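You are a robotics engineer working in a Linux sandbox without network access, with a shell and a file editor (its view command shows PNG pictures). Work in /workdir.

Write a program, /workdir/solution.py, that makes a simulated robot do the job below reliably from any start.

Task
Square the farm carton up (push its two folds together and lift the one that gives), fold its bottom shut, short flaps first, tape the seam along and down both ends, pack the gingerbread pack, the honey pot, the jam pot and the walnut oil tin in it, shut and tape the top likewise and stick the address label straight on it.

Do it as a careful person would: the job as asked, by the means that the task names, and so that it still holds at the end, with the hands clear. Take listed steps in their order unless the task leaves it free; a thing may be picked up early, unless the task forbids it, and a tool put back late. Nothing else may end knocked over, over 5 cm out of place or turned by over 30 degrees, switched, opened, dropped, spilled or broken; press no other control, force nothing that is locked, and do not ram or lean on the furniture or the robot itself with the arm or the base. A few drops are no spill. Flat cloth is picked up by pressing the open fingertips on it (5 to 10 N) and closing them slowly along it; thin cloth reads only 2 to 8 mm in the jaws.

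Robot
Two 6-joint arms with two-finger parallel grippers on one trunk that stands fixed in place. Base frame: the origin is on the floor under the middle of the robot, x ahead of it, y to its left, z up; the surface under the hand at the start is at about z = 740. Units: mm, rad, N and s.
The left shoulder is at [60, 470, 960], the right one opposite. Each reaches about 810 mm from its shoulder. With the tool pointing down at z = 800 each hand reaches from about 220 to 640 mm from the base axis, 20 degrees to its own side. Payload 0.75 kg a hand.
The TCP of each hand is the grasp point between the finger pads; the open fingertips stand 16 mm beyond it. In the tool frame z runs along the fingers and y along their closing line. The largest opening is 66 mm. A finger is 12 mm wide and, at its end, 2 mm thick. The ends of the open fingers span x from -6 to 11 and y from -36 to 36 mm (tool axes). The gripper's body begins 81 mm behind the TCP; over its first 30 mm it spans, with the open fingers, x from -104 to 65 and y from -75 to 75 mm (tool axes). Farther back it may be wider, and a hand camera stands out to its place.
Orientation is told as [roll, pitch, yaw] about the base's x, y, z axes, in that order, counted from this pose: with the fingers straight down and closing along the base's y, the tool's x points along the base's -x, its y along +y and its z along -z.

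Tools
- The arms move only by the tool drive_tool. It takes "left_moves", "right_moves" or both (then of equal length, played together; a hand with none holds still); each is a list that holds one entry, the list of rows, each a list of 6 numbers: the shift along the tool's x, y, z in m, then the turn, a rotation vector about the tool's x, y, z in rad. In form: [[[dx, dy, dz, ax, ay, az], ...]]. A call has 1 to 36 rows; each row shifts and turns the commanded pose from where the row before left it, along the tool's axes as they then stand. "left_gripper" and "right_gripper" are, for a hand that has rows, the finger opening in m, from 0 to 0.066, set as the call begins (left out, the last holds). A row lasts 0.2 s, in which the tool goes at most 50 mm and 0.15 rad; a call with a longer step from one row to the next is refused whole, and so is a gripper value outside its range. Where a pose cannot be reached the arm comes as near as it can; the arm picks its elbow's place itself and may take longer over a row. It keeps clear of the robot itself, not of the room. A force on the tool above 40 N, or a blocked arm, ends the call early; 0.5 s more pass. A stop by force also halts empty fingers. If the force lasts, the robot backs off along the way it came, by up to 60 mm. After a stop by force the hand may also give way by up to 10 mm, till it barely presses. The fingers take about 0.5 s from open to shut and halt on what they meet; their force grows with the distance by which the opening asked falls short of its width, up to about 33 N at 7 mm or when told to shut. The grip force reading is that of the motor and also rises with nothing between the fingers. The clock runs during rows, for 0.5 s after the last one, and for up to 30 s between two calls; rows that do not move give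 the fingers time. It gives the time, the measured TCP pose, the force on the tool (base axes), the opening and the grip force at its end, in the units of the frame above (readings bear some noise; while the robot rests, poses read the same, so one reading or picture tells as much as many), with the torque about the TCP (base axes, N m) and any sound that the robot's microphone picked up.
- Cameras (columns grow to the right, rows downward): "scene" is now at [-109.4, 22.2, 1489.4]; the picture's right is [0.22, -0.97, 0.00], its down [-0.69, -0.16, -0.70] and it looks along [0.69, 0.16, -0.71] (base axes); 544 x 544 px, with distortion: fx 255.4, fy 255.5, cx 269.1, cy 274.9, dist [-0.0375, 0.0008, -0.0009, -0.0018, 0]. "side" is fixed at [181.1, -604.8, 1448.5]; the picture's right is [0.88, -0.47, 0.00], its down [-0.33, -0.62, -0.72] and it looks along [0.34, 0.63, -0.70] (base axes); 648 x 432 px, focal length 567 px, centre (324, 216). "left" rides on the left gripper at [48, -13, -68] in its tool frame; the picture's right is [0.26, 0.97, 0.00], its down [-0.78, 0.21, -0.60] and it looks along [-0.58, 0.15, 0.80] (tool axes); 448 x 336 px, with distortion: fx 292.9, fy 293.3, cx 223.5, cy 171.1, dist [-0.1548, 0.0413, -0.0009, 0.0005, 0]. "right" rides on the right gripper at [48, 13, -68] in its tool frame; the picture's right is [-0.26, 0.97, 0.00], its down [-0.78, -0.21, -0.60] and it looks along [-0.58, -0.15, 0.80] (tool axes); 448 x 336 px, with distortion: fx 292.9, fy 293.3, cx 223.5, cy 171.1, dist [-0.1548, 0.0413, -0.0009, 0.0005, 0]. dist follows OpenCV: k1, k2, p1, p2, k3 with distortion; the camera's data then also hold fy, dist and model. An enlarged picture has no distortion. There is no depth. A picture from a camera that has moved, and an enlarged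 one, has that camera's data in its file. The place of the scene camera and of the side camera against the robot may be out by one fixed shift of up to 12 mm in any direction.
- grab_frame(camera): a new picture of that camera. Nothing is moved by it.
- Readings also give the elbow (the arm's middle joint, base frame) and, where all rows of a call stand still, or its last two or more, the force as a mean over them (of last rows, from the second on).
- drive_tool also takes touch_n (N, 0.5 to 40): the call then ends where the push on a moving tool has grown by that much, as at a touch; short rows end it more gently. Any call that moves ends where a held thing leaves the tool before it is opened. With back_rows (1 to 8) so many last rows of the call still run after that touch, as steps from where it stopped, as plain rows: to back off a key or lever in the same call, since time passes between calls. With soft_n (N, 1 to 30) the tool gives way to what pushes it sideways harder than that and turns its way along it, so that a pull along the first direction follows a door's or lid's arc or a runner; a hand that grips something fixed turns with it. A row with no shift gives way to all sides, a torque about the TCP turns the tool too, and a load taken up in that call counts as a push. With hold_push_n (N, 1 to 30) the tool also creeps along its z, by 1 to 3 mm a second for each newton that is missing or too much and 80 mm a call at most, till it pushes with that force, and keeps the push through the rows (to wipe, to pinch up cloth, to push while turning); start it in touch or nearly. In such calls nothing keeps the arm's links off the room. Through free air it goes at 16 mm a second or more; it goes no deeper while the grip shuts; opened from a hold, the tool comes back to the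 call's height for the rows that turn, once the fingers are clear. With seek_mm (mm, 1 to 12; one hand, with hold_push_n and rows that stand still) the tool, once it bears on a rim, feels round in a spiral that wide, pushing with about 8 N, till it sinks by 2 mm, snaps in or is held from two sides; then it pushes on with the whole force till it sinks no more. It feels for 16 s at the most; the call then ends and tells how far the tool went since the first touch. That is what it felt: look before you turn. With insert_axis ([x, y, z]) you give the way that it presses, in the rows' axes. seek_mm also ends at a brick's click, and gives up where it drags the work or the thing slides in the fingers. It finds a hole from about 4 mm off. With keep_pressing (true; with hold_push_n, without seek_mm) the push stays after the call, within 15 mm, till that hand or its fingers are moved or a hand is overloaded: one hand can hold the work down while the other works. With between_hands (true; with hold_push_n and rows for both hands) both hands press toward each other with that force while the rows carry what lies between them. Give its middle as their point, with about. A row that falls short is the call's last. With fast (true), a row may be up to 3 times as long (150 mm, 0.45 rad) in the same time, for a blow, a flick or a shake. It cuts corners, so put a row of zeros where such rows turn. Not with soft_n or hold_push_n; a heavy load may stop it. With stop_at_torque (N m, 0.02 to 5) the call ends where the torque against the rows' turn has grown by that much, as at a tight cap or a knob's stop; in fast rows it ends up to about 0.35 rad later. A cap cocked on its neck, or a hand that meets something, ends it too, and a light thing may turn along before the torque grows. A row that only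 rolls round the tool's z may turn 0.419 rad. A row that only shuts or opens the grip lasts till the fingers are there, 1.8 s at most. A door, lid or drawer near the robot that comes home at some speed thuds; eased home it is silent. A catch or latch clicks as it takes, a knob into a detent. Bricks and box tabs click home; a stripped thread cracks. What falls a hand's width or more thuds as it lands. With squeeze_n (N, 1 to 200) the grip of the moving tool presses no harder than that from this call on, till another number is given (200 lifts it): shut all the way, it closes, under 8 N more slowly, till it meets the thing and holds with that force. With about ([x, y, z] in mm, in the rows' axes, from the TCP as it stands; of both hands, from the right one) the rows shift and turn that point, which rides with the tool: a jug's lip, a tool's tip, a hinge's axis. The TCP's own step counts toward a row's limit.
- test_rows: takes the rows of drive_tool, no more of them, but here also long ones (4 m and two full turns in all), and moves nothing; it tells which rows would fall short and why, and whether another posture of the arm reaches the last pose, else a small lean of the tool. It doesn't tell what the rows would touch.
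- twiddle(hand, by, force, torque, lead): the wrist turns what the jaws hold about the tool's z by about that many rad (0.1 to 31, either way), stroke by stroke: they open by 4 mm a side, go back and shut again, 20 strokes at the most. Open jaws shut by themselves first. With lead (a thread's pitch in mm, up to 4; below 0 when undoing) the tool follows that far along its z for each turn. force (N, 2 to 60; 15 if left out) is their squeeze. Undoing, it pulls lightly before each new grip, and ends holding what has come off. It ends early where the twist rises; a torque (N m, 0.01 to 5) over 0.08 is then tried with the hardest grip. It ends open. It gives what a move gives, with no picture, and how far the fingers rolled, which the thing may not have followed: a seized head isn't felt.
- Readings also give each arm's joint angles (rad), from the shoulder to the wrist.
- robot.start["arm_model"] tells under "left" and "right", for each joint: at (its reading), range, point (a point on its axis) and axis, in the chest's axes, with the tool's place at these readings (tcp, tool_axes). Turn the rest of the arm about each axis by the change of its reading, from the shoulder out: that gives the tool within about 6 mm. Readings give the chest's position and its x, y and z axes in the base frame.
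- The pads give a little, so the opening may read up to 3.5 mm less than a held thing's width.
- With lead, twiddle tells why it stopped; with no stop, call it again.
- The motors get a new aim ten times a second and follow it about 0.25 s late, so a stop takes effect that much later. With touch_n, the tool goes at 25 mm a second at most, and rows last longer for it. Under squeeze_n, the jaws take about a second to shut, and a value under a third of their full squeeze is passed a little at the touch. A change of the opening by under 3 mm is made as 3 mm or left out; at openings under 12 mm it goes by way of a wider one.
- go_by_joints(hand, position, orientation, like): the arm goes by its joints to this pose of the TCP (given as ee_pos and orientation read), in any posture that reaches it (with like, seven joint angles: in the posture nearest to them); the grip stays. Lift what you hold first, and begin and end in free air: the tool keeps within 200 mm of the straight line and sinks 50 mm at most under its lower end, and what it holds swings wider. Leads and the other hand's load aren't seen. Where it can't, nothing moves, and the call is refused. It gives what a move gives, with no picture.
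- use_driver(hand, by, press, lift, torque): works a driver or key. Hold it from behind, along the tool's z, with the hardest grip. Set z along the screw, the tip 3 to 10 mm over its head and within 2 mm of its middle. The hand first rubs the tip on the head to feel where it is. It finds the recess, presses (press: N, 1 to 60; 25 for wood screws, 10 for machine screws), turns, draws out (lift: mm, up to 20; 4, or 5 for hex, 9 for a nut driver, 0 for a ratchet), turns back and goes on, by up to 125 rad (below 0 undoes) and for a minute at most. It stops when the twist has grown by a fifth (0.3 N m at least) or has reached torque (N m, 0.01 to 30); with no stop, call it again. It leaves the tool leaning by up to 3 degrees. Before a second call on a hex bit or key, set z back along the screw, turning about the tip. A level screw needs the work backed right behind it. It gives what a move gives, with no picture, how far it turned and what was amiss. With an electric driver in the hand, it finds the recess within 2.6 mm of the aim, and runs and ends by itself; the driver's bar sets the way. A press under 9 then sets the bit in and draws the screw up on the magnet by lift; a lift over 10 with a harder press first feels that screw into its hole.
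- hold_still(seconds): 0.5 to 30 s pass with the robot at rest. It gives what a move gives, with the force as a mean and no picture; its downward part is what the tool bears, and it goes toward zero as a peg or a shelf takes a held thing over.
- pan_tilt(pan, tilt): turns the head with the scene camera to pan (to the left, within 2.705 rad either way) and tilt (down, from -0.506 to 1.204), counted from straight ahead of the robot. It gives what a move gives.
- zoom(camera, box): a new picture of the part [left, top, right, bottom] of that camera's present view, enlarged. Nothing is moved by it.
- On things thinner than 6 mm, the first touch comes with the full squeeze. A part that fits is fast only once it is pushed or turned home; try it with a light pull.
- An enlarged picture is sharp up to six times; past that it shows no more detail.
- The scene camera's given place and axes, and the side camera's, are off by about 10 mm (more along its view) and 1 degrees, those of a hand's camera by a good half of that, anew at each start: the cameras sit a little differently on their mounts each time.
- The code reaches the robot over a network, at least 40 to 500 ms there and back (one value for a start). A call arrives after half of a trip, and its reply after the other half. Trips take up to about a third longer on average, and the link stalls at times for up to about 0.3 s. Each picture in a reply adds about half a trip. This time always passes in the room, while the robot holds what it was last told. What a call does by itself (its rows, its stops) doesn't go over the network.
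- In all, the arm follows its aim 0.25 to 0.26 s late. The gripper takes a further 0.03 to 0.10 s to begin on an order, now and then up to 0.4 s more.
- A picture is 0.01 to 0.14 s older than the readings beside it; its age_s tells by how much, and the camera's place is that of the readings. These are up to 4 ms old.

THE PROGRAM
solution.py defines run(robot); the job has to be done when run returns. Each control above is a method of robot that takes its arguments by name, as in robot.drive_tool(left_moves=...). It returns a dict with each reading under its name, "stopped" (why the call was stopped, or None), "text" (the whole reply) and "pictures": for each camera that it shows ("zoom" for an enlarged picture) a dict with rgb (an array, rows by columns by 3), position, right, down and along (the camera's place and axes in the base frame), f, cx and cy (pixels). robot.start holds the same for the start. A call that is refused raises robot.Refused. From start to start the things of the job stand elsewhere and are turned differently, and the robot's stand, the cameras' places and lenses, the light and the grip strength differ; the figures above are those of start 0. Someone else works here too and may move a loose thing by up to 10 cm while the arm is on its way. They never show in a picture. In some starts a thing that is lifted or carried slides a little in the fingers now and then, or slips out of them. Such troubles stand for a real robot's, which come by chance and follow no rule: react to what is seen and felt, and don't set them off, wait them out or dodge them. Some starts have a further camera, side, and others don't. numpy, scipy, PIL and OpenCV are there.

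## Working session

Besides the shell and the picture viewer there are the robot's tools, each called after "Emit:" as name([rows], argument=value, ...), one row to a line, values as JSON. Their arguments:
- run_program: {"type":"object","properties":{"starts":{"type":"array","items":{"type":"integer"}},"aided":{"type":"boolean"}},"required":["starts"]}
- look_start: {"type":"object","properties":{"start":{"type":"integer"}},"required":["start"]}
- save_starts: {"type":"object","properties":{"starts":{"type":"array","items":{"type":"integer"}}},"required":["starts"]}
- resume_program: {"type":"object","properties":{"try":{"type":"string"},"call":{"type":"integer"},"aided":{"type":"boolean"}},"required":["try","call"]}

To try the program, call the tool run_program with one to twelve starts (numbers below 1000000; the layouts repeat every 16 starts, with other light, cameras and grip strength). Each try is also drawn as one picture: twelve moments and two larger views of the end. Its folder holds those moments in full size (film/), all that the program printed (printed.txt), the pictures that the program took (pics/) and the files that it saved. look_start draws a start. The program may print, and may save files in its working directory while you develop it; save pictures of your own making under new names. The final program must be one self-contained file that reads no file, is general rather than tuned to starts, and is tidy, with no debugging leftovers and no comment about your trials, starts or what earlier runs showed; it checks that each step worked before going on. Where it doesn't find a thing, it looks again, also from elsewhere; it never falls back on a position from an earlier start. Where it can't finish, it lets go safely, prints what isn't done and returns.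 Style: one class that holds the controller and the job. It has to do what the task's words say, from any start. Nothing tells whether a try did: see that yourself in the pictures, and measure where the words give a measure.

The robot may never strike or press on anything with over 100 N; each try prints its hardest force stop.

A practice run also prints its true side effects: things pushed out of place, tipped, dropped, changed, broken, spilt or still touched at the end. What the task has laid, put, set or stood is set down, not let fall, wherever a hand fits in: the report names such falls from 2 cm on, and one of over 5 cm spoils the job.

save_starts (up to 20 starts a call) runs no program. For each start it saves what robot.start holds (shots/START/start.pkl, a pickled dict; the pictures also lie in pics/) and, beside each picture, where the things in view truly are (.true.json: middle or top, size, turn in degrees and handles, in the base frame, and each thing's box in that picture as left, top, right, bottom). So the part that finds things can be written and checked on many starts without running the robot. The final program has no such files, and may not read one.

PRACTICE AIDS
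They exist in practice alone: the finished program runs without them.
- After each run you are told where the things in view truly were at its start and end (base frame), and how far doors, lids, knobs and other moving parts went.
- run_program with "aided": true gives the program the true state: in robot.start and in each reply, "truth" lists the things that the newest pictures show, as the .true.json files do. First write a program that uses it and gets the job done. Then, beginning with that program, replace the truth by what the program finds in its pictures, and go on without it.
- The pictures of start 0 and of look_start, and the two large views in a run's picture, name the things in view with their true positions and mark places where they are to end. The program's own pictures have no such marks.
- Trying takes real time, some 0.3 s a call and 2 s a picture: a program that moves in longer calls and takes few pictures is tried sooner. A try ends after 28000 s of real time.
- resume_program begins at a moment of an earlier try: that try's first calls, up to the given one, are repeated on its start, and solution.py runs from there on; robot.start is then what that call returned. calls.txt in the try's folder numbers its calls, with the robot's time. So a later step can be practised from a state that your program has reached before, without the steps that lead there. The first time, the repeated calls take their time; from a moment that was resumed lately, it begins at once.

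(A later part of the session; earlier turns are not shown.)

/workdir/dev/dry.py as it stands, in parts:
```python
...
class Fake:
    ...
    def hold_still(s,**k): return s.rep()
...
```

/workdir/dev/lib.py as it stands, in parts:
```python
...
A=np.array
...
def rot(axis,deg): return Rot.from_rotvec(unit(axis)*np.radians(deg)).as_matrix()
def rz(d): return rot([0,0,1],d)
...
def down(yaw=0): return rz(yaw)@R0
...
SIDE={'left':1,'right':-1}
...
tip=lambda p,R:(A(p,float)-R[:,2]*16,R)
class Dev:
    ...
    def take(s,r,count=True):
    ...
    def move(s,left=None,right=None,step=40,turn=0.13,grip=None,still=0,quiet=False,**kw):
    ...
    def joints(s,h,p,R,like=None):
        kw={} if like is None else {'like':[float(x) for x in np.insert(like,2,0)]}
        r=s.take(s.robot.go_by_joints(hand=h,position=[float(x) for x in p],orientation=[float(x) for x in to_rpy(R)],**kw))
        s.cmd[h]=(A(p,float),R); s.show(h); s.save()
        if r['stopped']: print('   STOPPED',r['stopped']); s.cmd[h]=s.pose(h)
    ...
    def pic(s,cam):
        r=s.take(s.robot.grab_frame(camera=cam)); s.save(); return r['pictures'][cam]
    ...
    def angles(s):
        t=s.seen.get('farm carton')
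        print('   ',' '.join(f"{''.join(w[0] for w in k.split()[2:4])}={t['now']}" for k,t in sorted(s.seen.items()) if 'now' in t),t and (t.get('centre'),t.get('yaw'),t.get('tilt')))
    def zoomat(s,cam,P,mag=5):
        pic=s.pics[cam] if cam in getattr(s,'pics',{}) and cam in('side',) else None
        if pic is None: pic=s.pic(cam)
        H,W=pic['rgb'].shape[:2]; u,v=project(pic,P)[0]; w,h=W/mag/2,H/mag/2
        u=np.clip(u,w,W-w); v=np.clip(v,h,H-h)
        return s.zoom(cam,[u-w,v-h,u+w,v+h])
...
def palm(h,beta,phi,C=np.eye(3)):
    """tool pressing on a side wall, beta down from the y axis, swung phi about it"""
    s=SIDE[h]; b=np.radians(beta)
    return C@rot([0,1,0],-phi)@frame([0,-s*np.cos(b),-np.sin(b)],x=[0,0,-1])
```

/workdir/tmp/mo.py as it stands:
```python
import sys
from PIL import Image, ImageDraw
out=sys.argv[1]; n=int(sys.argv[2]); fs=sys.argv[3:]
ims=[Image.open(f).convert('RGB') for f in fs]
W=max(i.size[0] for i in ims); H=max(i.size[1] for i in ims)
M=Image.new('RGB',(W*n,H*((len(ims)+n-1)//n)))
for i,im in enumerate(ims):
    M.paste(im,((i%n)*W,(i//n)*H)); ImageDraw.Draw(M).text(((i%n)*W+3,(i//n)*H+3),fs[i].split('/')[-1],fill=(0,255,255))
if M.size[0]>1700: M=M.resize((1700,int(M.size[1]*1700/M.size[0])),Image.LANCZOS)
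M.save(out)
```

```bash
cd /workdir; dev/mk 12 <<'E'
def run(robot):
    d=Dev(robot,'019_start12',30)
    d.pic('scene')
    t=d.seen['farm carton']; C=rz(t['yaw']+90); o=A([*t['centre'][:2],740.]); W=lambda x,y,z:o+C@A([x-12,y,z])
    def vee(th,w,inn=0,dn=0):
        a=np.radians(th); k=(w/2*np.cos(a/2)-3.5)/np.sin(a/2)+inn
        return tip(W(0,-110-160*np.cos(a)+k*np.cos(a/2),3+160*np.sin(a)-k*np.sin(a/2)-dn),C@rot([1,0,0],90-th/2)@down(0))
    d.move(right=vee(84,7,2),step=8,turn=0.08,still=1)
    d.move(right=vee(84,30,0,8),grip={'right':30},step=5,still=2); d.zoomat('scene',W(0,-100,150),5); d.angles()
    p,R=d.cmd['left']; d.move(left=[p+[0,10,10],p+[-30,60,80],p+[-60,120,150]],step=15,quiet=True); d.pic('scene'); d.angles()
    for top in (92,100,115,130):
        d.move(right=[vee(th,30,0,8) for th in np.linspace(d.seen['farm carton left wall']['now'],top,5)],step=8,still=1); d.pic('scene'); d.angles()
        d.move(right=[vee(th,30,0,4) for th in np.linspace(top,90,3)],step=8,quiet=True)
        d.move(right=vee(88,30,-22,-5),step=5,still=2); d.pic('scene'); d.angles()
        t=d.seen['farm carton']; o=A([*t['centre'][:2],740.])
        d.move(right=vee(d.seen['farm carton left wall']['now'],30,0,8),step=5,still=1,quiet=True)
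E
```

```text
dry ok {'left': array([ 0.49,  0.08,  2.2 ,  0.85,  0.74, -0.12]), 'right': array([ 0.93,  1.21,  0.95,  1.92,  0.66, -0.63])}DRY call 39 right row 9 unreachable (388,168,784) last q [ 0.93  1.2   0.98  1.95  0.67 -0.67] alts []
DRY call 40 right row 1 unreachable (388,285,735) last q [ 0.93  1.2   0.98  1.95  0.67 -0.67] alts []
DRY call 49 right row 3 unreachable (388,171,792) last q [ 0.93  1.21  0.95  1.92  0.66 -0.63] alts []
DRY call 50 right row 1 unreachable (388,328,731) last q [ 0.93  1.21  0.95  1.92  0.66 -0.63] alts []
DRY call 51 right row 1 unreachable (388,333,729) last q [ 0.93  1.21  0.95  1.92  0.66 -0.63] alts []
DRY call 60 right row 3 unreachable (388,171,792) last q [ 0.93  1.21  0.95  1.92  0.66 -0.63] alts []
DRY call 61 right row 1 unreachable (388,328,731) last q [ 0.93  1.21  0.95  1.92  0.66 -0.63] alts []
DRY call 62 right row 1 unreachable (388,333,729) last q [ 0.93  1.21  0.95  1.92  0.66 -0.63] alts []
DRY call 71 right row 3 unreachable (388,171,792) last q [ 0.93  1.21  0.95  1.92  0.66 -0.63] alts []
DRY call 72 right row 1 unreachable (388,328,731) last q [ 0.93  1.21  0.95  1.92  0.66 -0.63] alts []
DRY call 73 right row 1 unreachable (388,333,729) last q [ 0.93  1.21  0.95  1.92  0.66 -0.63] alts []
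DRY call 83 right row 3 unreachable (388,171,792) last q [ 0.93  1.21  0.95  1.92  0.66 -0.63] alts []
DRY call 84 right row 1 unreachable (388,328,731) last q [ 0.93  1.21  0.95  1.92  0.66 -0.63] alts []
```

Emit:
resume_program(try="019_start12", call=30, aided=true)

```text
start 12: the program ran to its end; ended at 126 s after 32 calls; force stops 5, the hardest at 42 N; side effects: fp carton back is still touched; picture: runs/020_start12/film.png
truly, at the start (base frame, mm): farm carton middle [400.0, -40.0, 742.0], turned -90.0 degrees; gingerbread pack middle [360.0, 322.0, 761.0], turned -69.0 degrees; farm carton inside top [350.0, -40.0, 823.0], turned -90.0 degrees; honey pot middle [310.0, -380.0, 769.0], turned -90.0 degrees; jam pot middle [384.0, -382.0, 769.0], turned -62.0 degrees; walnut oil tin middle [252.0, 181.0, 774.0], turned 102.0 degrees; address label middle [498.0, 200.0, 815.0], turned -90.0 degrees; label feeder middle [531.0, 200.0, 777.0], turned -90.0 degrees; farm carton left wall middle [400.0, -10.0, 748.0], turned to 2.0 degrees (shut 90.0, open 0.0); farm carton left bottom flap middle [308.0, -10.0, 748.0], turned to 0.0 degrees (shut 90.0, open 0.0); farm carton left top flap middle [492.0, -10.0, 748.0], turned to 0.0 degrees (shut 90.0, open 0.0); farm carton front bottom flap middle [304.0, -40.0, 742.0], turned to 0.0 degrees (shut 90.0, open 0.0); farm carton front top flap middle [496.0, -40.0, 742.0], turned to 0.0 degrees (shut 90.0, open 0.0); farm carton back bottom flap middle [304.0, -200.0, 751.0], turned to 0.0 degrees (shut 90.0, open 0.0); farm carton back wall middle [400.0, -200.0, 751.0], turned to 178.0 degrees (shut 90.0, open 0.0); farm carton back top flap middle [496.0, -200.0, 751.0], turned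 to 0.0 degrees (shut 90.0, open 0.0)
truly, at the end (base frame, mm): farm carton middle [410.0, 44.0, 762.0], turned -92.0 degrees; gingerbread pack middle [360.0, 322.0, 761.0], turned -69.0 degrees; farm carton inside top [359.0, 31.0, 842.0], turned -92.0 degrees; honey pot middle [310.0, -380.0, 769.0], turned -90.0 degrees; jam pot middle [558.0, -398.0, 769.0], turned -63.0 degrees; walnut oil tin middle [252.0, 181.0, 774.0], turned 102.0 degrees; address label middle [499.0, 206.0, 815.0], turned -92.0 degrees; farm carton back wall middle [403.0, -117.0, 766.0], turned to 169.4 degrees (shut 90.0, open 0.0); farm carton right wall middle [402.0, -145.0, 742.0], turned to 10.6 degrees (shut 90.0, open 0.0); farm carton back bottom flap middle [307.0, -113.0, 766.0], turned to 0.0 degrees (shut 90.0, open 0.0); farm carton right bottom flap middle [310.0, -141.0, 742.0], turned to 0.1 degrees (shut 90.0, open 0.0); farm carton back top flap middle [500.0, -120.0, 766.0], turned to 0.1 degrees (shut 90.0, open 0.0); farm carton right top flap middle [495.0, -148.0, 742.0], turned to 0.2 degrees (shut 90.0, open 0.0); farm carton left bottom flap middle [318.0, 75.0, 786.0], turned to 0.0 degrees (shut 90.0, open 0.0); farm carton left wall middle [411.0, 72.0, 786.0], turned to 10.6 degrees (shut 90.0, open 0.0); farm carton front bottom flap middle [313.0, 47.0, 762.0], turned to 0.2 degrees (shut 90.0, open 0.0)
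truly, parts that move: farm carton left wall turns from 90 (shut) to 0 (open) degrees: 2 at the start, 2 to 84.8 on the way, 10.6 at the end; farm carton left bottom flap turns from 90 (shut) to 0 (open) degrees: 0 at the start, 0 to 0 on the way, 0 at the end; farm carton left top flap turns from 90 (shut) to 0 (open) degrees: 0 at the start, 0 to 1.3 on the way, 0.7 at the end; farm carton front bottom flap turns from 90 (shut) to 0 (open) degrees: 0 at the start, 0 to 0.2 on the way, 0.2 at the end; farm carton front top flap turns from 90 (shut) to 0 (open) degrees: 0 at the start, 0 to 0 on the way, 0 at the end; farm carton back bottom flap turns from 90 (shut) to 0 (open) degrees: 0 at the start, 0 to 0 on the way, 0 at the end; farm carton back wall turns from 90 (shut) to 0 (open) degrees: 178 at the start, 95.2 to 178 on the way, 169.4 at the end; farm carton back top flap turns from 90 (shut) to 0 (open) degrees: 0 at the start, 0 to 0.1 on the way, 0.1 at the end
#32 t45 r p(408,-171,918) e(4,-2,6) er(0,-1,0) F(0,-5,4) w0.0
#33 t47 r p(407,-162,908) e(3,-2,11) er(1,-1,0) F(-1,-9,13) w29.3
    bb=0.0 bw=96.3 fb=0.2 lb=0.0 lt=0.0 lw=83.7 rb=0.1 rt=0.2 rw=83.7 ([415.0, -30.0, 742.0], -90.0, 0)
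    bb=0.0 bt=0.1 bw=119.9 lb=0.0 lt=1.3 lw=60.1 rb=0.1 rt=0.2 rw=60.1 ([407.0, 27.0, 744.0], -89.0, 1)
#38 t56 r p(400,-140,891) e(-3,-1,-8) er(0,1,0) F(-1,-2,-3) w30.0
    bb=0.0 bt=0.1 bw=146.5 lb=0.0 lw=33.5 rb=0.1 rt=0.2 rw=33.5 ([407.0, 28.0, 742.0], -89.0, 0)
#41 t60 r p(404,-162,919) e(0,3,-8) er(0,1,0) F(8,6,-4) w30.0
    bb=0.0 bt=0.1 bw=146.5 lb=0.0 lw=33.5 rb=0.1 rt=0.2 rw=33.5 ([407.0, 28.0, 742.0], -89.0, 0)
#44 t74 r p(395,-60,902) e(-1,0,3) er(0,0,0) F(-7,-5,1) w30.0
    bb=0.0 bt=0.1 bw=162.9 fb=0.2 lb=0.0 lw=17.1 rb=0.1 rt=0.2 rw=17.1 ([411.0, 33.0, 742.0], -91.0, 0)
#47 t78 r p(396,-105,916) e(-2,3,-11) er(-1,1,0) F(6,6,-4) w30.0
    bb=0.0 bt=0.1 bw=162.9 fb=0.2 lb=0.0 lw=17.1 rb=0.1 rt=0.2 rw=17.1 ([411.0, 33.0, 742.0], -91.0, 0)
   STOPPED stopped in row 34 (right hand): the force on the tool passed its limit at 40 N (the readings are from after the stop); the commanded pose is now the m
#50 t87 r p(406,-161,805) e(0,0,0) er(0,0,0) F(0,1,3) w30.0
   STOPPED stopped in row 5 (right hand): the force on the tool passed its limit at 40 N (the readings are from after the stop); the commanded pose is now the me
    bb=0.0 bt=0.1 bw=166.3 fb=0.2 lb=0.0 lw=13.7 rb=0.1 rt=0.2 rw=13.7 ([411.0, 32.0, 756.0], -91.0, 7)
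#53 t97 r p(400,-102,916) e(-1,0,-11) er(-1,0,0) F(7,6,-3) w30.0
    bb=0.0 bt=0.1 bw=161.0 fb=0.2 lb=0.0 lw=19.0 rb=0.1 rt=0.2 rw=19.0 ([410.0, 39.0, 754.0], -92.0, 7)
   STOPPED stopped in row 34 (right hand): the force on the tool passed its limit at 41 N (the readings are from after the stop); the commanded pose is now the m
#56 t106 r p(411,-164,806) e(0,0,0) er(0,0,0) F(1,-1,7) w30.0
   STOPPED stopped in row 4 (right hand): the force on the tool passed its limit at 40 N (the readings are from after the stop); the commanded pose is now the me
    bb=0.0 bt=0.1 bw=166.1 fb=0.2 lb=0.0 lw=13.9 rb=0.1 rt=0.2 rw=13.9 ([410.0, 40.0, 755.0], -91.0, 7)
#60 t119 r p(397,-97,916) e(-4,0,-11) er(-1,0,0) F(8,7,-4) w30.0
    bb=0.0 bt=0.1 bw=165.5 fb=0.2 lb=0.0 lw=14.5 rb=0.1 rt=0.2 rw=14.5 ([408.0, 43.0, 755.0], -92.0, 7)
   STOPPED stopped in row 32 (right hand): the force on the tool passed its limit at 42 N (the readings are from after the stop); the commanded pose is now the m
```

```bash
cd /workdir; dev/mk 12 <<'E'
def run(robot):
    d=Dev(robot,'016_start12',32)
    d.pic('scene'); d.angles()
    p,R=d.cmd['right']
    for dy in (-12,-22,-35,-60,-100):
        d.move(right=p+[0,dy,8],step=6,still=2); d.pic('scene'); d.angles()
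    p,R=d.cmd['left']; d.move(left=[p+[-10,0,20],p+[-50,40,80]],step=15,quiet=True); d.pic('scene'); d.angles()
    d.take(robot.hold_still(seconds=20)); d.pic('scene'); d.angles()
E
```

```text
dry ok {'left': array([ 0.58,  0.4 ,  2.06,  1.3 ,  0.65, -0.55]), 'right': array([0.62, 0.26, 1.7 , 0.  , 1.18, 0.63])}
```

Emit:
resume_program(try="016_start12", call=32, aided=true)

```text
start 12: the program ran to its end; ended at 80 s after 15 calls; force stops 1, the hardest at 40 N; side effects: none; picture: runs/021_start12/film.png
truly, at the start (base frame, mm): farm carton middle [400.0, -40.0, 742.0], turned -90.0 degrees; gingerbread pack middle [360.0, 322.0, 761.0], turned -69.0 degrees; farm carton inside top [350.0, -40.0, 823.0], turned -90.0 degrees; honey pot middle [310.0, -380.0, 769.0], turned -90.0 degrees; jam pot middle [384.0, -382.0, 769.0], turned -62.0 degrees; walnut oil tin middle [252.0, 181.0, 774.0], turned 102.0 degrees; address label middle [498.0, 200.0, 815.0], turned -90.0 degrees; label feeder middle [531.0, 200.0, 777.0], turned -90.0 degrees; farm carton left wall middle [400.0, -10.0, 748.0], turned to 2.0 degrees (shut 90.0, open 0.0); farm carton left bottom flap middle [308.0, -10.0, 748.0], turned to 0.0 degrees (shut 90.0, open 0.0); farm carton left top flap middle [492.0, -10.0, 748.0], turned to 0.0 degrees (shut 90.0, open 0.0); farm carton front bottom flap middle [304.0, -40.0, 742.0], turned to 0.0 degrees (shut 90.0, open 0.0); farm carton front top flap middle [496.0, -40.0, 742.0], turned to 0.0 degrees (shut 90.0, open 0.0); farm carton back bottom flap middle [304.0, -200.0, 751.0], turned to 0.0 degrees (shut 90.0, open 0.0); farm carton back wall middle [400.0, -200.0, 751.0], turned to 178.0 degrees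 (shut 90.0, open 0.0); farm carton back top flap middle [496.0, -200.0, 751.0], turned to 0.0 degrees (shut 90.0, open 0.0)
truly, at the end (base frame, mm): farm carton middle [415.0, -33.0, 742.0], turned -92.0 degrees; gingerbread pack middle [360.0, 322.0, 761.0], turned -69.0 degrees; farm carton inside top [365.0, -31.0, 823.0], turned -92.0 degrees; honey pot middle [310.0, -380.0, 769.0], turned -90.0 degrees; jam pot middle [558.0, -398.0, 769.0], turned -63.0 degrees; walnut oil tin middle [252.0, 181.0, 774.0], turned 102.0 degrees; address label middle [498.0, 200.0, 815.0], turned -90.0 degrees; farm carton back wall middle [411.0, -162.0, 840.0], turned to 144.0 degrees (shut 90.0, open 0.0); farm carton left bottom flap middle [324.0, 16.0, 792.0], turned to 0.0 degrees (shut 90.0, open 0.0); farm carton left wall middle [416.0, 13.0, 792.0], turned to 36.0 degrees (shut 90.0, open 0.0); farm carton back bottom flap middle [315.0, -159.0, 840.0], turned to 0.0 degrees (shut 90.0, open 0.0); farm carton back top flap middle [507.0, -165.0, 840.0], turned to 0.0 degrees (shut 90.0, open 0.0); farm carton right bottom flap middle [317.0, -206.0, 789.0], turned to 0.1 degrees (shut 90.0, open 0.0); farm carton front bottom flap middle [319.0, -30.0, 742.0], turned to 0.2 degrees (shut 90.0, open 0.0); farm carton left top flap middle [509.0, 11.0, 792.0], turned to 0.0 degrees (shut 90.0, open 0.0); label feeder middle [531.0, 200.0, 777.0], turned -90.0 degrees
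truly, parts that move: farm carton left wall turns from 90 (shut) to 0 (open) degrees: 2 at the start, 2 to 91.4 on the way, 36 at the end; farm carton left bottom flap turns from 90 (shut) to 0 (open) degrees: 0 at the start, 0 to 0 on the way, 0 at the end; farm carton left top flap turns from 90 (shut) to 0 (open) degrees: 0 at the start, 0 to 0 on the way, 0 at the end; farm carton front bottom flap turns from 90 (shut) to 0 (open) degrees: 0 at the start, 0 to 0.2 on the way, 0.2 at the end; farm carton front top flap turns from 90 (shut) to 0 (open) degrees: 0 at the start, 0 to 0 on the way, 0 at the end; farm carton back bottom flap turns from 90 (shut) to 0 (open) degrees: 0 at the start, 0 to 0 on the way, 0 at the end; farm carton back wall turns from 90 (shut) to 0 (open) degrees: 178 at the start, 88.6 to 178 on the way, 144 at the end; farm carton back top flap turns from 90 (shut) to 0 (open) degrees: 0 at the start, 0 to 0 on the way, 0 at the end
    bb=0.0 bt=0.0 bw=88.6 fb=0.1 lb=0.0 lt=0.0 lw=91.4 rb=0.1 rw=91.4 ([415.0, -33.0, 745.0], -92.0, 2)
#34 t47 r p(399,-146,920) e(2,-2,-1) er(0,0,0) F(8,8,0) w0.0
    bb=0.0 bt=0.0 bw=90.0 fb=0.1 lb=0.0 lt=0.0 lw=90.0 rb=0.1 rw=90.0 ([416.0, -33.0, 743.0], -91.0, 1)
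#36 t49 r p(398,-157,919) e(1,-3,-2) er(0,0,0) F(9,8,0) w0.0
    bb=0.0 bt=0.0 bw=94.1 fb=0.1 lb=0.0 lt=0.0 lw=85.9 rb=0.1 rw=85.9 ([416.0, -33.0, 743.0], -91.0, 1)
#38 t51 r p(399,-171,919) e(2,-4,-2) er(0,0,0) F(9,8,1) w0.0
    bb=0.0 bt=0.0 bw=99.6 fb=0.1 lb=0.0 lt=0.0 lw=80.4 rb=0.1 rw=80.4 ([415.0, -33.0, 744.0], -92.0, 1)
#40 t53 r p(400,-195,920) e(2,-3,-1) er(0,0,0) F(9,7,-1) w0.0
    bb=0.0 bt=0.0 bw=110.5 fb=0.1 lb=0.0 lt=0.0 lw=69.5 rb=0.1 rw=69.5 ([415.0, -33.0, 747.0], -92.0, 2)
#42 t56 r p(399,-234,921) e(2,-2,0) er(0,0,0) F(8,7,-1) w0.0
    bb=0.0 bt=0.0 bw=144.0 fb=0.2 lb=0.0 lt=0.0 lw=36.0 rb=0.1 rw=36.0 ([415.0, -33.0, 742.0], -92.0, 0)
    bb=0.0 bt=0.0 bw=144.0 fb=0.2 lb=0.0 lt=0.0 lw=36.0 rb=0.1 rw=36.0 ([415.0, -33.0, 742.0], -92.0, 0)
    bb=0.0 bt=0.0 bw=144.0 fb=0.2 lb=0.0 lt=0.0 lw=36.0 rb=0.1 rw=36.0 ([415.0, -33.0, 742.0], -92.0, 0)
```

```bash
cd /workdir
dev/mk 12 <<'E'
def run(robot):
    d=Dev(robot,'019_start12',30)
    d.pic('scene')
    t=d.seen['farm carton']; C=rz(t['yaw']+90); o=A([*t['centre'][:2],740.]); W=lambda x,y,z:o+C@A([x-12,y,z])
    def arcA(ps,inn=0):
        a=np.radians(ps); r=224-inn
        return tip(W(0,-110+r*np.cos(a),3+r*np.sin(a)+6),C@rot([1,0,0],-min(60,35+ps*0.8))@down(0))
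    for a,b in ((0,10),(10,25),(25,46)):
        d.move(left=[arcA(p,3) for p in np.linspace(a,b,4)[1:]],step=6,still=1); d.pic('scene'); d.angles()
    d.zoomat('scene',W(0,-50,100),3)
    for a,b in ((46,25),(25,10),(10,0)):
        d.move(left=[arcA(p,3) for p in np.linspace(a,b,4)[1:]],step=6,still=1); d.pic('scene'); d.angles()
    p,R=d.cmd['right']; d.move(right=p+[0,-60,0],step=8); d.pic('scene'); d.angles()
E
```

```text
dry ok {'left': array([ 0.7 ,  0.68,  1.76,  1.06,  0.53, -0.2 ]), 'right': array([0.45, 0.19, 1.89, 0.5 , 0.93, 0.17])}
```

Emit:
resume_program(try="019_start12", call=30, aided=true)

```text
start 12: the program ran to its end; ended at 68 s after 17 calls; force stops 0; side effects: fp carton left is still touched; picture: runs/022_start12/film.png
truly, at the start (base frame, mm): farm carton middle [400.0, -40.0, 742.0], turned -90.0 degrees; gingerbread pack middle [360.0, 322.0, 761.0], turned -69.0 degrees; farm carton inside top [350.0, -40.0, 823.0], turned -90.0 degrees; honey pot middle [310.0, -380.0, 769.0], turned -90.0 degrees; jam pot middle [384.0, -382.0, 769.0], turned -62.0 degrees; walnut oil tin middle [252.0, 181.0, 774.0], turned 102.0 degrees; address label middle [498.0, 200.0, 815.0], turned -90.0 degrees; label feeder middle [531.0, 200.0, 777.0], turned -90.0 degrees; farm carton left wall middle [400.0, -10.0, 748.0], turned to 2.0 degrees (shut 90.0, open 0.0); farm carton left bottom flap middle [308.0, -10.0, 748.0], turned to 0.0 degrees (shut 90.0, open 0.0); farm carton left top flap middle [492.0, -10.0, 748.0], turned to 0.0 degrees (shut 90.0, open 0.0); farm carton front bottom flap middle [304.0, -40.0, 742.0], turned to 0.0 degrees (shut 90.0, open 0.0); farm carton front top flap middle [496.0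, -40.0, 742.0], turned to 0.0 degrees (shut 90.0, open 0.0); farm carton back bottom flap middle [304.0, -200.0, 751.0], turned to 0.0 degrees (shut 90.0, open 0.0); farm carton back wall middle [400.0, -200.0, 751.0], turned to 178.0 degrees (shut 90.0, open 0.0); farm carton back top flap middle [496.0, -200.0, 751.0], turned to 0.0 degrees (shut 90.0, open 0.0)
truly, at the end (base frame, mm): farm carton middle [413.0, -35.0, 742.0], turned -90.0 degrees; gingerbread pack middle [360.0, 322.0, 761.0], turned -69.0 degrees; farm carton inside top [363.0, -34.0, 823.0], turned -90.0 degrees; honey pot middle [310.0, -380.0, 769.0], turned -90.0 degrees; jam pot middle [558.0, -398.0, 769.0], turned -63.0 degrees; walnut oil tin middle [252.0, 181.0, 774.0], turned 102.0 degrees; address label middle [498.0, 200.0, 815.0], turned -90.0 degrees; farm carton left wall middle [413.0, 51.0, 820.0], turned to 70.7 degrees (shut 90.0, open 0.0); farm carton left bottom flap middle [321.0, 51.0, 820.0], turned to 0.0 degrees (shut 90.0, open 0.0); farm carton right wall middle [412.0, -173.0, 819.0], turned to 70.7 degrees (shut 90.0, open 0.0); farm carton right bottom flap middle [319.0, -172.0, 818.0], turned to 0.1 degrees (shut 90.0, open 0.0); farm carton left top flap middle [506.0, 50.0, 820.0], turned to 0.0 degrees (shut 90.0, open 0.0); farm carton back wall middle [412.0, -88.0, 896.0], turned to 109.3 degrees (shut 90.0, open 0.0); farm carton right top flap middle [504.0, -173.0, 818.0], turned to 0.2 degrees (shut 90.0, open 0.0); farm carton front bottom flap middle [316.0, -34.0, 742.0], turned to 0.2 degrees (shut 90.0, open 0.0); farm carton back bottom flap middle [316.0, -87.0, 896.0], turned to 0.0 degrees (shut 90.0, open 0.0)
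truly, parts that move: farm carton left wall turns from 90 (shut) to 0 (open) degrees: 2 at the start, 2 to 130.9 on the way, 70.7 at the end; farm carton left bottom flap turns from 90 (shut) to 0 (open) degrees: 0 at the start, 0 to 0 on the way, 0 at the end; farm carton left top flap turns from 90 (shut) to 0 (open) degrees: 0 at the start, 0 to 0 on the way, 0 at the end; farm carton front bottom flap turns from 90 (shut) to 0 (open) degrees: 0 at the start, 0 to 0.2 on the way, 0.2 at the end; farm carton front top flap turns from 90 (shut) to 0 (open) degrees: 0 at the start, 0 to 0 on the way, 0 at the end; farm carton back bottom flap turns from 90 (shut) to 0 (open) degrees: 0 at the start, 0 to 0 on the way, 0 at the end; farm carton back wall turns from 90 (shut) to 0 (open) degrees: 178 at the start, 49.1 to 178 on the way, 109.3 at the end; farm carton back top flap turns from 90 (shut) to 0 (open) degrees: 0 at the start, 0 to 0 on the way, 0 at the end
#32 t46 l p(398,91,783) e(-2,3,-16) er(1,1,0) F(8,-4,-9) w0.0
    bb=0.0 bt=0.0 bw=87.8 fb=0.2 lb=0.0 lt=0.0 lw=92.2 rb=0.1 rw=92.2 ([409.0, -34.0, 756.0], -88.0, 7)
#34 t49 l p(399,75,838) e(-1,2,-13) er(1,1,0) F(5,-4,-7) w0.0
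    bb=0.0 bt=0.0 bw=70.4 fb=0.2 lb=0.0 lt=0.0 lw=109.6 rb=0.1 rw=109.6 ([408.0, -44.0, 785.0], -89.0, 23)
#36 t54 l p(400,31,897) e(-1,4,-19) er(1,2,0) F(0,4,-7) w0.0
    bb=0.0 bt=0.0 bw=49.2 fb=0.2 lb=0.0 lt=0.0 lw=130.8 rb=0.1 rw=130.8 ([409.0, -68.0, 815.0], -89.0, 41)
#40 t58 l p(403,70,860) e(3,-3,9) er(-1,-1,0) F(2,0,2) w0.0
    bb=0.0 bw=65.9 fb=0.2 lb=0.0 lt=0.0 lw=114.1 rb=0.1 rt=0.2 rw=114.1 ([410.0, -43.0, 797.0], -90.0, 30)
#42 t62 l p(399,89,804) e(-1,0,4) er(0,0,0) F(-7,6,2) w0.0
    bb=0.0 bw=81.6 fb=0.2 lb=0.0 lt=0.0 lw=98.4 rb=0.1 rt=0.2 rw=98.4 ([410.0, -34.0, 767.0], -89.0, 13)
#44 t65 l p(404,96,766) e(4,6,4) er(0,0,1) F(-7,13,4) w0.0
    bb=0.0 bw=92.1 fb=0.2 lb=0.0 lt=0.0 lw=87.9 rb=0.1 rt=0.2 rw=87.9 ([414.0, -33.0, 747.0], -91.0, 3)
#46 t67 r p(400,-219,909) e(0,2,-7) er(0,1,0) F(9,4,-2) w0.0
    bb=0.0 bw=109.3 fb=0.2 lb=0.0 lt=0.0 lw=70.7 rb=0.1 rt=0.2 rw=70.7 ([413.0, -35.0, 742.0], -90.0, 0)
```

```bash
cd /workdir
dev/mk 12 <<'E'
def run(robot):
    d=Dev(robot,'022_start12',36)
    C=np.eye(3); o=A([414,-30,740.]); W=lambda x,y,z:o+C@A([x-12,y,z])
    def arcA(ps,inn=0,up=6):
        a=np.radians(ps); r=224-inn
        return tip(W(0,-110+r*np.cos(a),3+r*np.sin(a)+up),C@rot([1,0,0],-min(60,35+ps*0.8))@down(0))
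    p,R=d.cmd['right']; T=p+R[:,2]*16
    d.move(right=tip(T,rot([1,0,0],45)@down(0)),turn=0.08); d.pic('scene'); d.angles()
    for a,b in ((46,58),(58,68)):
        d.move(left=[arcA(p,3,10) for p in np.linspace(a,b,4)[1:]],step=6,still=1); d.pic('scene'); d.angles()
    d.zoomat('scene',W(0,-50,150),2.5)
    for a,b in ((68,40),(40,15),(15,0)):
        d.move(left=[arcA(p,3,-4) for p in np.linspace(a,b,4)[1:]],step=8,still=1); d.pic('scene'); d.angles()
    p,R=d.cmd['right']; q,Q=d.cmd['left']; d.move(right=p+[0,-60,0],left=q+[0,25,30],step=8); d.pic('scene'); d.angles()
    d.move(right=p+[0,-100,50],left=q+[-50,80,150],quiet=True)
    d.take(robot.hold_still(seconds=5)); d.pic('scene'); d.angles()
    t=d.seen['farm carton']; C=rz(t['yaw']+90); c=A([*t['centre'][:2],823.])
    def both(c,gap,phi,C,up=0): return {h:tip(c+C@A([0,SIDE[h]*(113+gap),up]),palm(h,35,phi,C)) for h in SIDE}
    d.move(left=d.cmd['left'],right=d.cmd['right'],grip={'left':66,'right':66},quiet=True)
    for h in SIDE: d.joints(h,*both(c,70,40,C,110)[h],like=A([.5,.2,2.2,-1,-.6,0]))
    d.move(**both(c,25,40,C),step=20,still=1)
    d.move(**both(c,-12,40,C),step=6,still=2); d.pic('scene'); d.angles()
    c2=A([370,-40,920.]); way=[both(c+[-15,0,50],-12,40,C)]+[both(c2,-12,f,np.eye(3)) for f in (25,10,-5,-20,-35,-50)]
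    d.move(**{h:[w[h] for w in way] for h in SIDE},step=15,turn=0.08,still=1); d.pic('scene'); d.angles()
    d.move(**both(c2-[0,0,44],-12,-50,np.eye(3)),step=8,still=2); d.pic('scene'); d.angles()
    d.move(**both(c2-[0,0,40],30,-50,np.eye(3)),step=10,still=1); d.pic('scene'); d.angles(); d.pic('side')
E
```

```text
dry ok {'left': array([ 0.44,  0.64,  1.68, -1.89, -1.35,  1.81]), 'right': array([ 0.27,  0.58,  1.81, -1.99, -1.44,  1.71])}
```

Emit:
resume_program(try="022_start12", call=36, aided=true)

```text
start 12: the program ran to its end; ended at 108 s after 32 calls; force stops 3, the hardest at 43 N; side effects: fp carton back top is still touched; picture: runs/023_start12/film.png
truly, at the start (base frame, mm): farm carton middle [400.0, -40.0, 742.0], turned -90.0 degrees; gingerbread pack middle [360.0, 322.0, 761.0], turned -69.0 degrees; farm carton inside top [350.0, -40.0, 823.0], turned -90.0 degrees; honey pot middle [310.0, -380.0, 769.0], turned -90.0 degrees; jam pot middle [384.0, -382.0, 769.0], turned -62.0 degrees; walnut oil tin middle [252.0, 181.0, 774.0], turned 102.0 degrees; address label middle [498.0, 200.0, 815.0], turned -90.0 degrees; label feeder middle [531.0, 200.0, 777.0], turned -90.0 degrees; farm carton left wall middle [400.0, -10.0, 748.0], turned to 2.0 degrees (shut 90.0, open 0.0); farm carton left bottom flap middle [308.0, -10.0, 748.0], turned to 0.0 degrees (shut 90.0, open 0.0); farm carton left top flap middle [492.0, -10.0, 748.0], turned to 0.0 degrees (shut 90.0, open 0.0); farm carton front bottom flap middle [304.0, -40.0, 742.0], turned to 0.0 degrees (shut 90.0, open 0.0); farm carton front top flap middle [496.0, -40.0, 742.0], turned to 0.0 degrees (shut 90.0, open 0.0); farm carton back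 bottom flap middle [304.0, -200.0, 751.0], turned to 0.0 degrees (shut 90.0, open 0.0); farm carton back wall middle [400.0, -200.0, 751.0], turned to 178.0 degrees (shut 90.0, open 0.0); farm carton back top flap middle [496.0, -200.0, 751.0], turned to 0.0 degrees (shut 90.0, open 0.0)
truly, at the end (base frame, mm): farm carton middle [369.0, -82.0, 742.0], turned -97.0 degrees; gingerbread pack middle [360.0, 322.0, 761.0], turned -69.0 degrees; farm carton inside top [320.0, -76.0, 823.0], turned -97.0 degrees; honey pot middle [310.0, -380.0, 769.0], turned -90.0 degrees; jam pot middle [558.0, -398.0, 769.0], turned -63.0 degrees; walnut oil tin middle [252.0, 181.0, 774.0], turned 102.0 degrees; address label middle [498.0, 200.0, 815.0], turned -90.0 degrees; farm carton left wall middle [383.0, 37.0, 823.0], turned to 95.5 degrees (shut 90.0, open 0.0); farm carton back wall middle [371.0, -66.0, 905.0], turned to 84.5 degrees (shut 90.0, open 0.0); farm carton left bottom flap middle [291.0, 48.0, 823.0], turned to 0.4 degrees (shut 90.0, open 0.0); farm carton back top flap middle [467.0, -77.0, 904.0], turned to 0.7 degrees (shut 90.0, open 0.0); farm carton left top flap middle [475.0, 26.0, 823.0], turned to 1.0 degrees (shut 90.0, open 0.0); farm carton right wall middle [357.0, -185.0, 824.0], turned to 95.5 degrees (shut 90.0, open 0.0); farm carton right top flap middle [449.0, -195.0, 823.0], turned to 0.5 degrees (shut 90.0, open 0.0); farm carton back bottom flap middle [275.0, -55.0, 905.0], turned to 0.1 degrees (shut 90.0, open 0.0); farm carton right bottom flap middle [265.0, -174.0, 823.0], turned to 0.1 degrees (shut 90.0, open 0.0)
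truly, parts that move: farm carton left wall turns from 90 (shut) to 0 (open) degrees: 2 at the start, 2 to 135 on the way, 95.5 at the end; farm carton left bottom flap turns from 90 (shut) to 0 (open) degrees: 0 at the start, 0 to 0.4 on the way, 0.4 at the end; farm carton left top flap turns from 90 (shut) to 0 (open) degrees: 0 at the start, 0 to 4.3 on the way, 1 at the end; farm carton front bottom flap turns from 90 (shut) to 0 (open) degrees: 0 at the start, 0 to 0.2 on the way, 0.2 at the end; farm carton front top flap turns from 90 (shut) to 0 (open) degrees: 0 at the start, 0 to 0.5 on the way, 0.5 at the end; farm carton back bottom flap turns from 90 (shut) to 0 (open) degrees: 0 at the start, 0 to 0.1 on the way, 0.1 at the end; farm carton back wall turns from 90 (shut) to 0 (open) degrees: 178 at the start, 45 to 178 on the way, 84.5 at the end; farm carton back top flap turns from 90 (shut) to 0 (open) degrees: 0 at the start, 0 to 0.7 on the way, 0.7 at the end
.0 ([416.0, -45.0, 905.0], 155.0, 94)
#45 t66 l p(403,42,887) e(1,-1,-2) er(0,0,0) F(4,-4,0) w0.0
    bb=0.0 bw=65.2 fb=0.2 ft=0.5 lb=0.0 lw=114.8 rb=0.1 rt=0.5 rw=114.8 ([412.0, -13.0, 840.0], -103.0, 51)
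#47 t70 l p(402,86,814) e(0,1,6) er(-1,0,0) F(-5,5,4) w0.0
    bb=0.0 bt=0.0 bw=111.6 fb=0.2 ft=0.5 lb=0.0 lw=68.4 rt=0.5 rw=68.4 ([415.0, 1.0, 801.0], -97.0, 33)
#49 t73 l p(403,91,758) e(1,0,6) er(0,0,0) F(-6,6,6) w0.0
    bb=0.0 bt=0.0 bw=116.8 fb=0.2 lb=0.0 lw=63.2 rb=0.1 rt=0.5 rw=63.2 ([413.0, -4.0, 782.0], -95.0, 21)
#51 t76 l p(401,114,772) e(-1,-1,-10) er(1,1,0) F(7,-6,-7) w0.0
#51 t76 r p(401,-223,906) e(1,3,-7) er(0,1,0) F(8,4,-4) w0.0
    bb=0.0 bt=0.0 bw=116.3 fb=0.2 lb=0.0 lw=63.7 rb=0.1 rt=0.5 rw=63.7 ([413.0, 0.0, 768.0], -94.0, 14)
    bw=111.9 fb=0.2 lb=0.0 lt=0.0 lw=68.1 rb=0.1 rt=0.5 rw=68.1 ([408.0, 2.0, 742.0], -92.0, 0)
#57 t88 l p(409,198,926) e(0,0,-14) er(1,2,0) F(8,-5,-5) w65.7
#58 t91 r p(397,-196,930) e(2,-2,-10) er(-1,1,0) F(6,3,-2) w65.9
#59 t93 l p(404,164,839) e(0,0,0) er(0,0,0) F(6,-3,-7) w65.7
#59 t93 r p(410,-155,882) e(0,0,0) er(0,0,0) F(2,1,-1) w65.9
   STOPPED stopped in row 7 (right hand): the force on the tool passed its limit at 41 N (the readings are from after the stop); the commanded pose is now the me
#60 t96 l p(413,142,838) e(0,0,0) er(0,0,0) F(5,-2,-4) w65.7
#60 t96 r p(415,-130,870) e(0,0,0) er(0,0,0) F(3,3,-5) w65.9
   STOPPED stopped in row 11 (right hand): the force on the tool passed its limit at 40 N (the readings are from after the stop); the commanded pose is now the m
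    bb=0.1 bw=97.9 lb=0.0 lt=1.0 lw=82.1 rb=0.1 rt=0.5 rw=82.1 ([411.0, 18.0, 742.0], -89.0, 0)
#62 t103 l p(374,77,929) e(-3,3,4) er(0,0,0) F(-10,5,1) w65.7
#62 t103 r p(381,-154,950) e(4,0,24) er(2,-3,0) F(-4,-3,8) w65.2
    bb=0.1 bt=0.1 bw=87.2 lb=0.4 lt=1.0 lw=92.8 rb=0.1 rt=0.5 rw=92.8 ([369.0, -82.0, 742.0], -97.0, 0)
#64 t105 l p(376,76,889) e(-1,2,7) er(0,0,0) F(-1,1,4) w65.7
#64 t105 r p(386,-144,946) e(9,10,64) er(7,-7,0) F(-8,0,39) w62.2
    bb=0.1 bt=0.5 bw=81.8 lb=0.4 lt=1.0 lw=98.2 rb=0.1 rt=0.5 rw=98.2 ([368.0, -82.0, 743.0], -96.0, 2)
#66 t107 l p(376,88,882) e(0,0,0) er(0,0,0) F(-7,4,1) w65.7
#66 t107 r p(389,-151,949) e(0,0,0) er(0,0,0) F(-3,-1,3) w65.4
   STOPPED stopped in row 3 (right hand): the force on the tool passed its limit at 43 N (the readings are from after the stop); the commanded pose is now the me
    bb=0.1 bt=0.7 bw=84.5 lb=0.4 lt=1.0 lw=95.5 rb=0.1 rt=0.5 rw=95.5 ([369.0, -82.0, 742.0], -97.0, 0)
```

```bash
cd /workdir; D=$(ls -d runs/*|tail -1); python3 tmp/mo.py tmp/m.png 3 $D/pics/*zoom.png $(ls $D/pics/*scene.png | tail -4) $(ls $D/pics/*side.png|tail -1)
```

```text
(no output)
```

View /workdir/tmp/m.png

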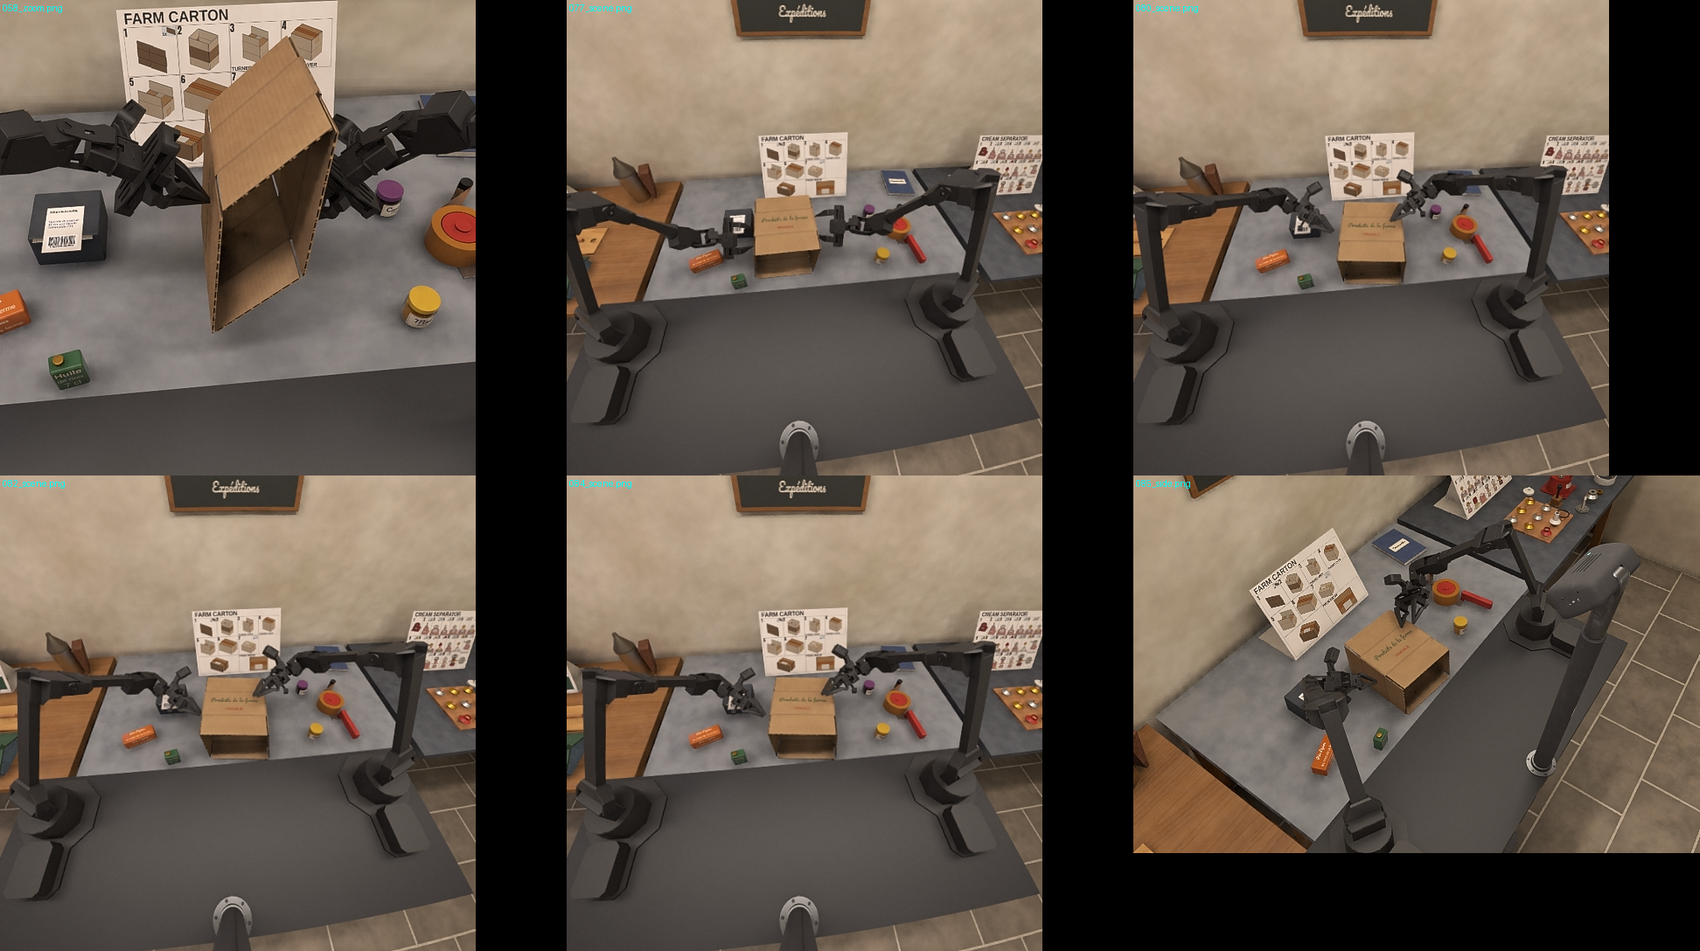

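```bash
cd /workdir; head -9 runs/023_start12/printed.txt | cut -c1-150
```

```text
#37 t55 r p(401,-165,918) e(1,1,4) er(0,-1,0) F(1,1,2) w0.0
    bb=0.0 bt=0.0 bw=47.7 fb=0.2 lb=0.0 lt=0.0 lw=132.3 rb=0.1 rw=132.3 ([408.0, -68.0, 815.0], -89.0, 42)
#39 t58 l p(406,-2,938) e(4,7,-11) er(1,1,0) F(-3,9,0) w0.0
    bb=0.0 bw=45.0 fb=0.2 ft=0.5 lb=0.0 lw=135.0 rb=0.1 rt=0.2 rw=135.0 ([412.0, -50.0, 855.0], -102.0, 68)
#41 t61 l p(416,-28,968) e(14,15,2) er(1,-1,1) F(-8,22,1) w0.0
    bb=0.0 bt=0.0 bw=45.0 fb=0.2 ft=0.5 lw=135.0 rb=0.1 rt=0.2 rw=135.0 ([416.0, -45.0, 905.0], 155.0, 94)
#45 t66 l p(403,42,887) e(1,-1,-2) er(0,0,0) F(4,-4,0) w0.0
    bb=0.0 bw=65.2 fb=0.2 ft=0.5 lb=0.0 lw=114.8 rb=0.1 rt=0.5 rw=114.8 ([412.0, -13.0, 840.0], -103.0, 51)
#47 t70 l p(402,86,814) e(0,1,6) er(-1,0,0) F(-5,5,4) w0.0
```

```bash
cd /workdir
dev/mk 12 <<'E'
def run(robot):
    d=Dev(robot,'023_start12',55)
    d.pic('scene')
    t=d.seen['farm carton']; C=rz(t['yaw']+90); c=A([*t['centre'][:2],826.])+C@A([0,-30,0])
    def both(c,gap,phi,C,up=0): return {h:tip(c+C@A([0,SIDE[h]*(113+gap),up]),palm(h,35,phi,C)) for h in SIDE}
    d.move(left=d.cmd['left'],right=d.cmd['right'],grip={'left':66,'right':66},quiet=True)
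    for h in SIDE: d.joints(h,*both(c,70,40,C,110)[h],like=A([.5,.2,2.2,-1,-.6,0]))
    d.move(**both(c,50,40,C,10),step=20,still=1)
    d.move(**both(c,-12,40,C,10),step=6,still=2); d.pic('scene'); d.angles()
    c2=A([370,-40,920.]); way=[both(c+[-15,0,50],-12,40,C)]+[both(c2,-12,f,np.eye(3)) for f in (25,10,-5,-20,-35,-50)]
    d.move(**{h:[w[h] for w in way] for h in SIDE},step=15,turn=0.08,still=1); d.pic('scene'); d.angles()
    d.move(**both(c2-[0,0,44],-12,-50,np.eye(3)),step=8,still=2); d.pic('scene'); d.angles()
    d.move(**both(c2-[0,0,40],40,-50,np.eye(3)),step=10,still=1); d.pic('scene'); d.angles(); d.pic('side'); d.zoomat('scene',c2,3)
E
```

```text
dry ok {'left': array([ 0.42,  0.63,  1.7 , -1.9 , -1.36,  1.8 ]), 'right': array([ 0.24,  0.57,  1.82, -2.01, -1.46,  1.69])}
```

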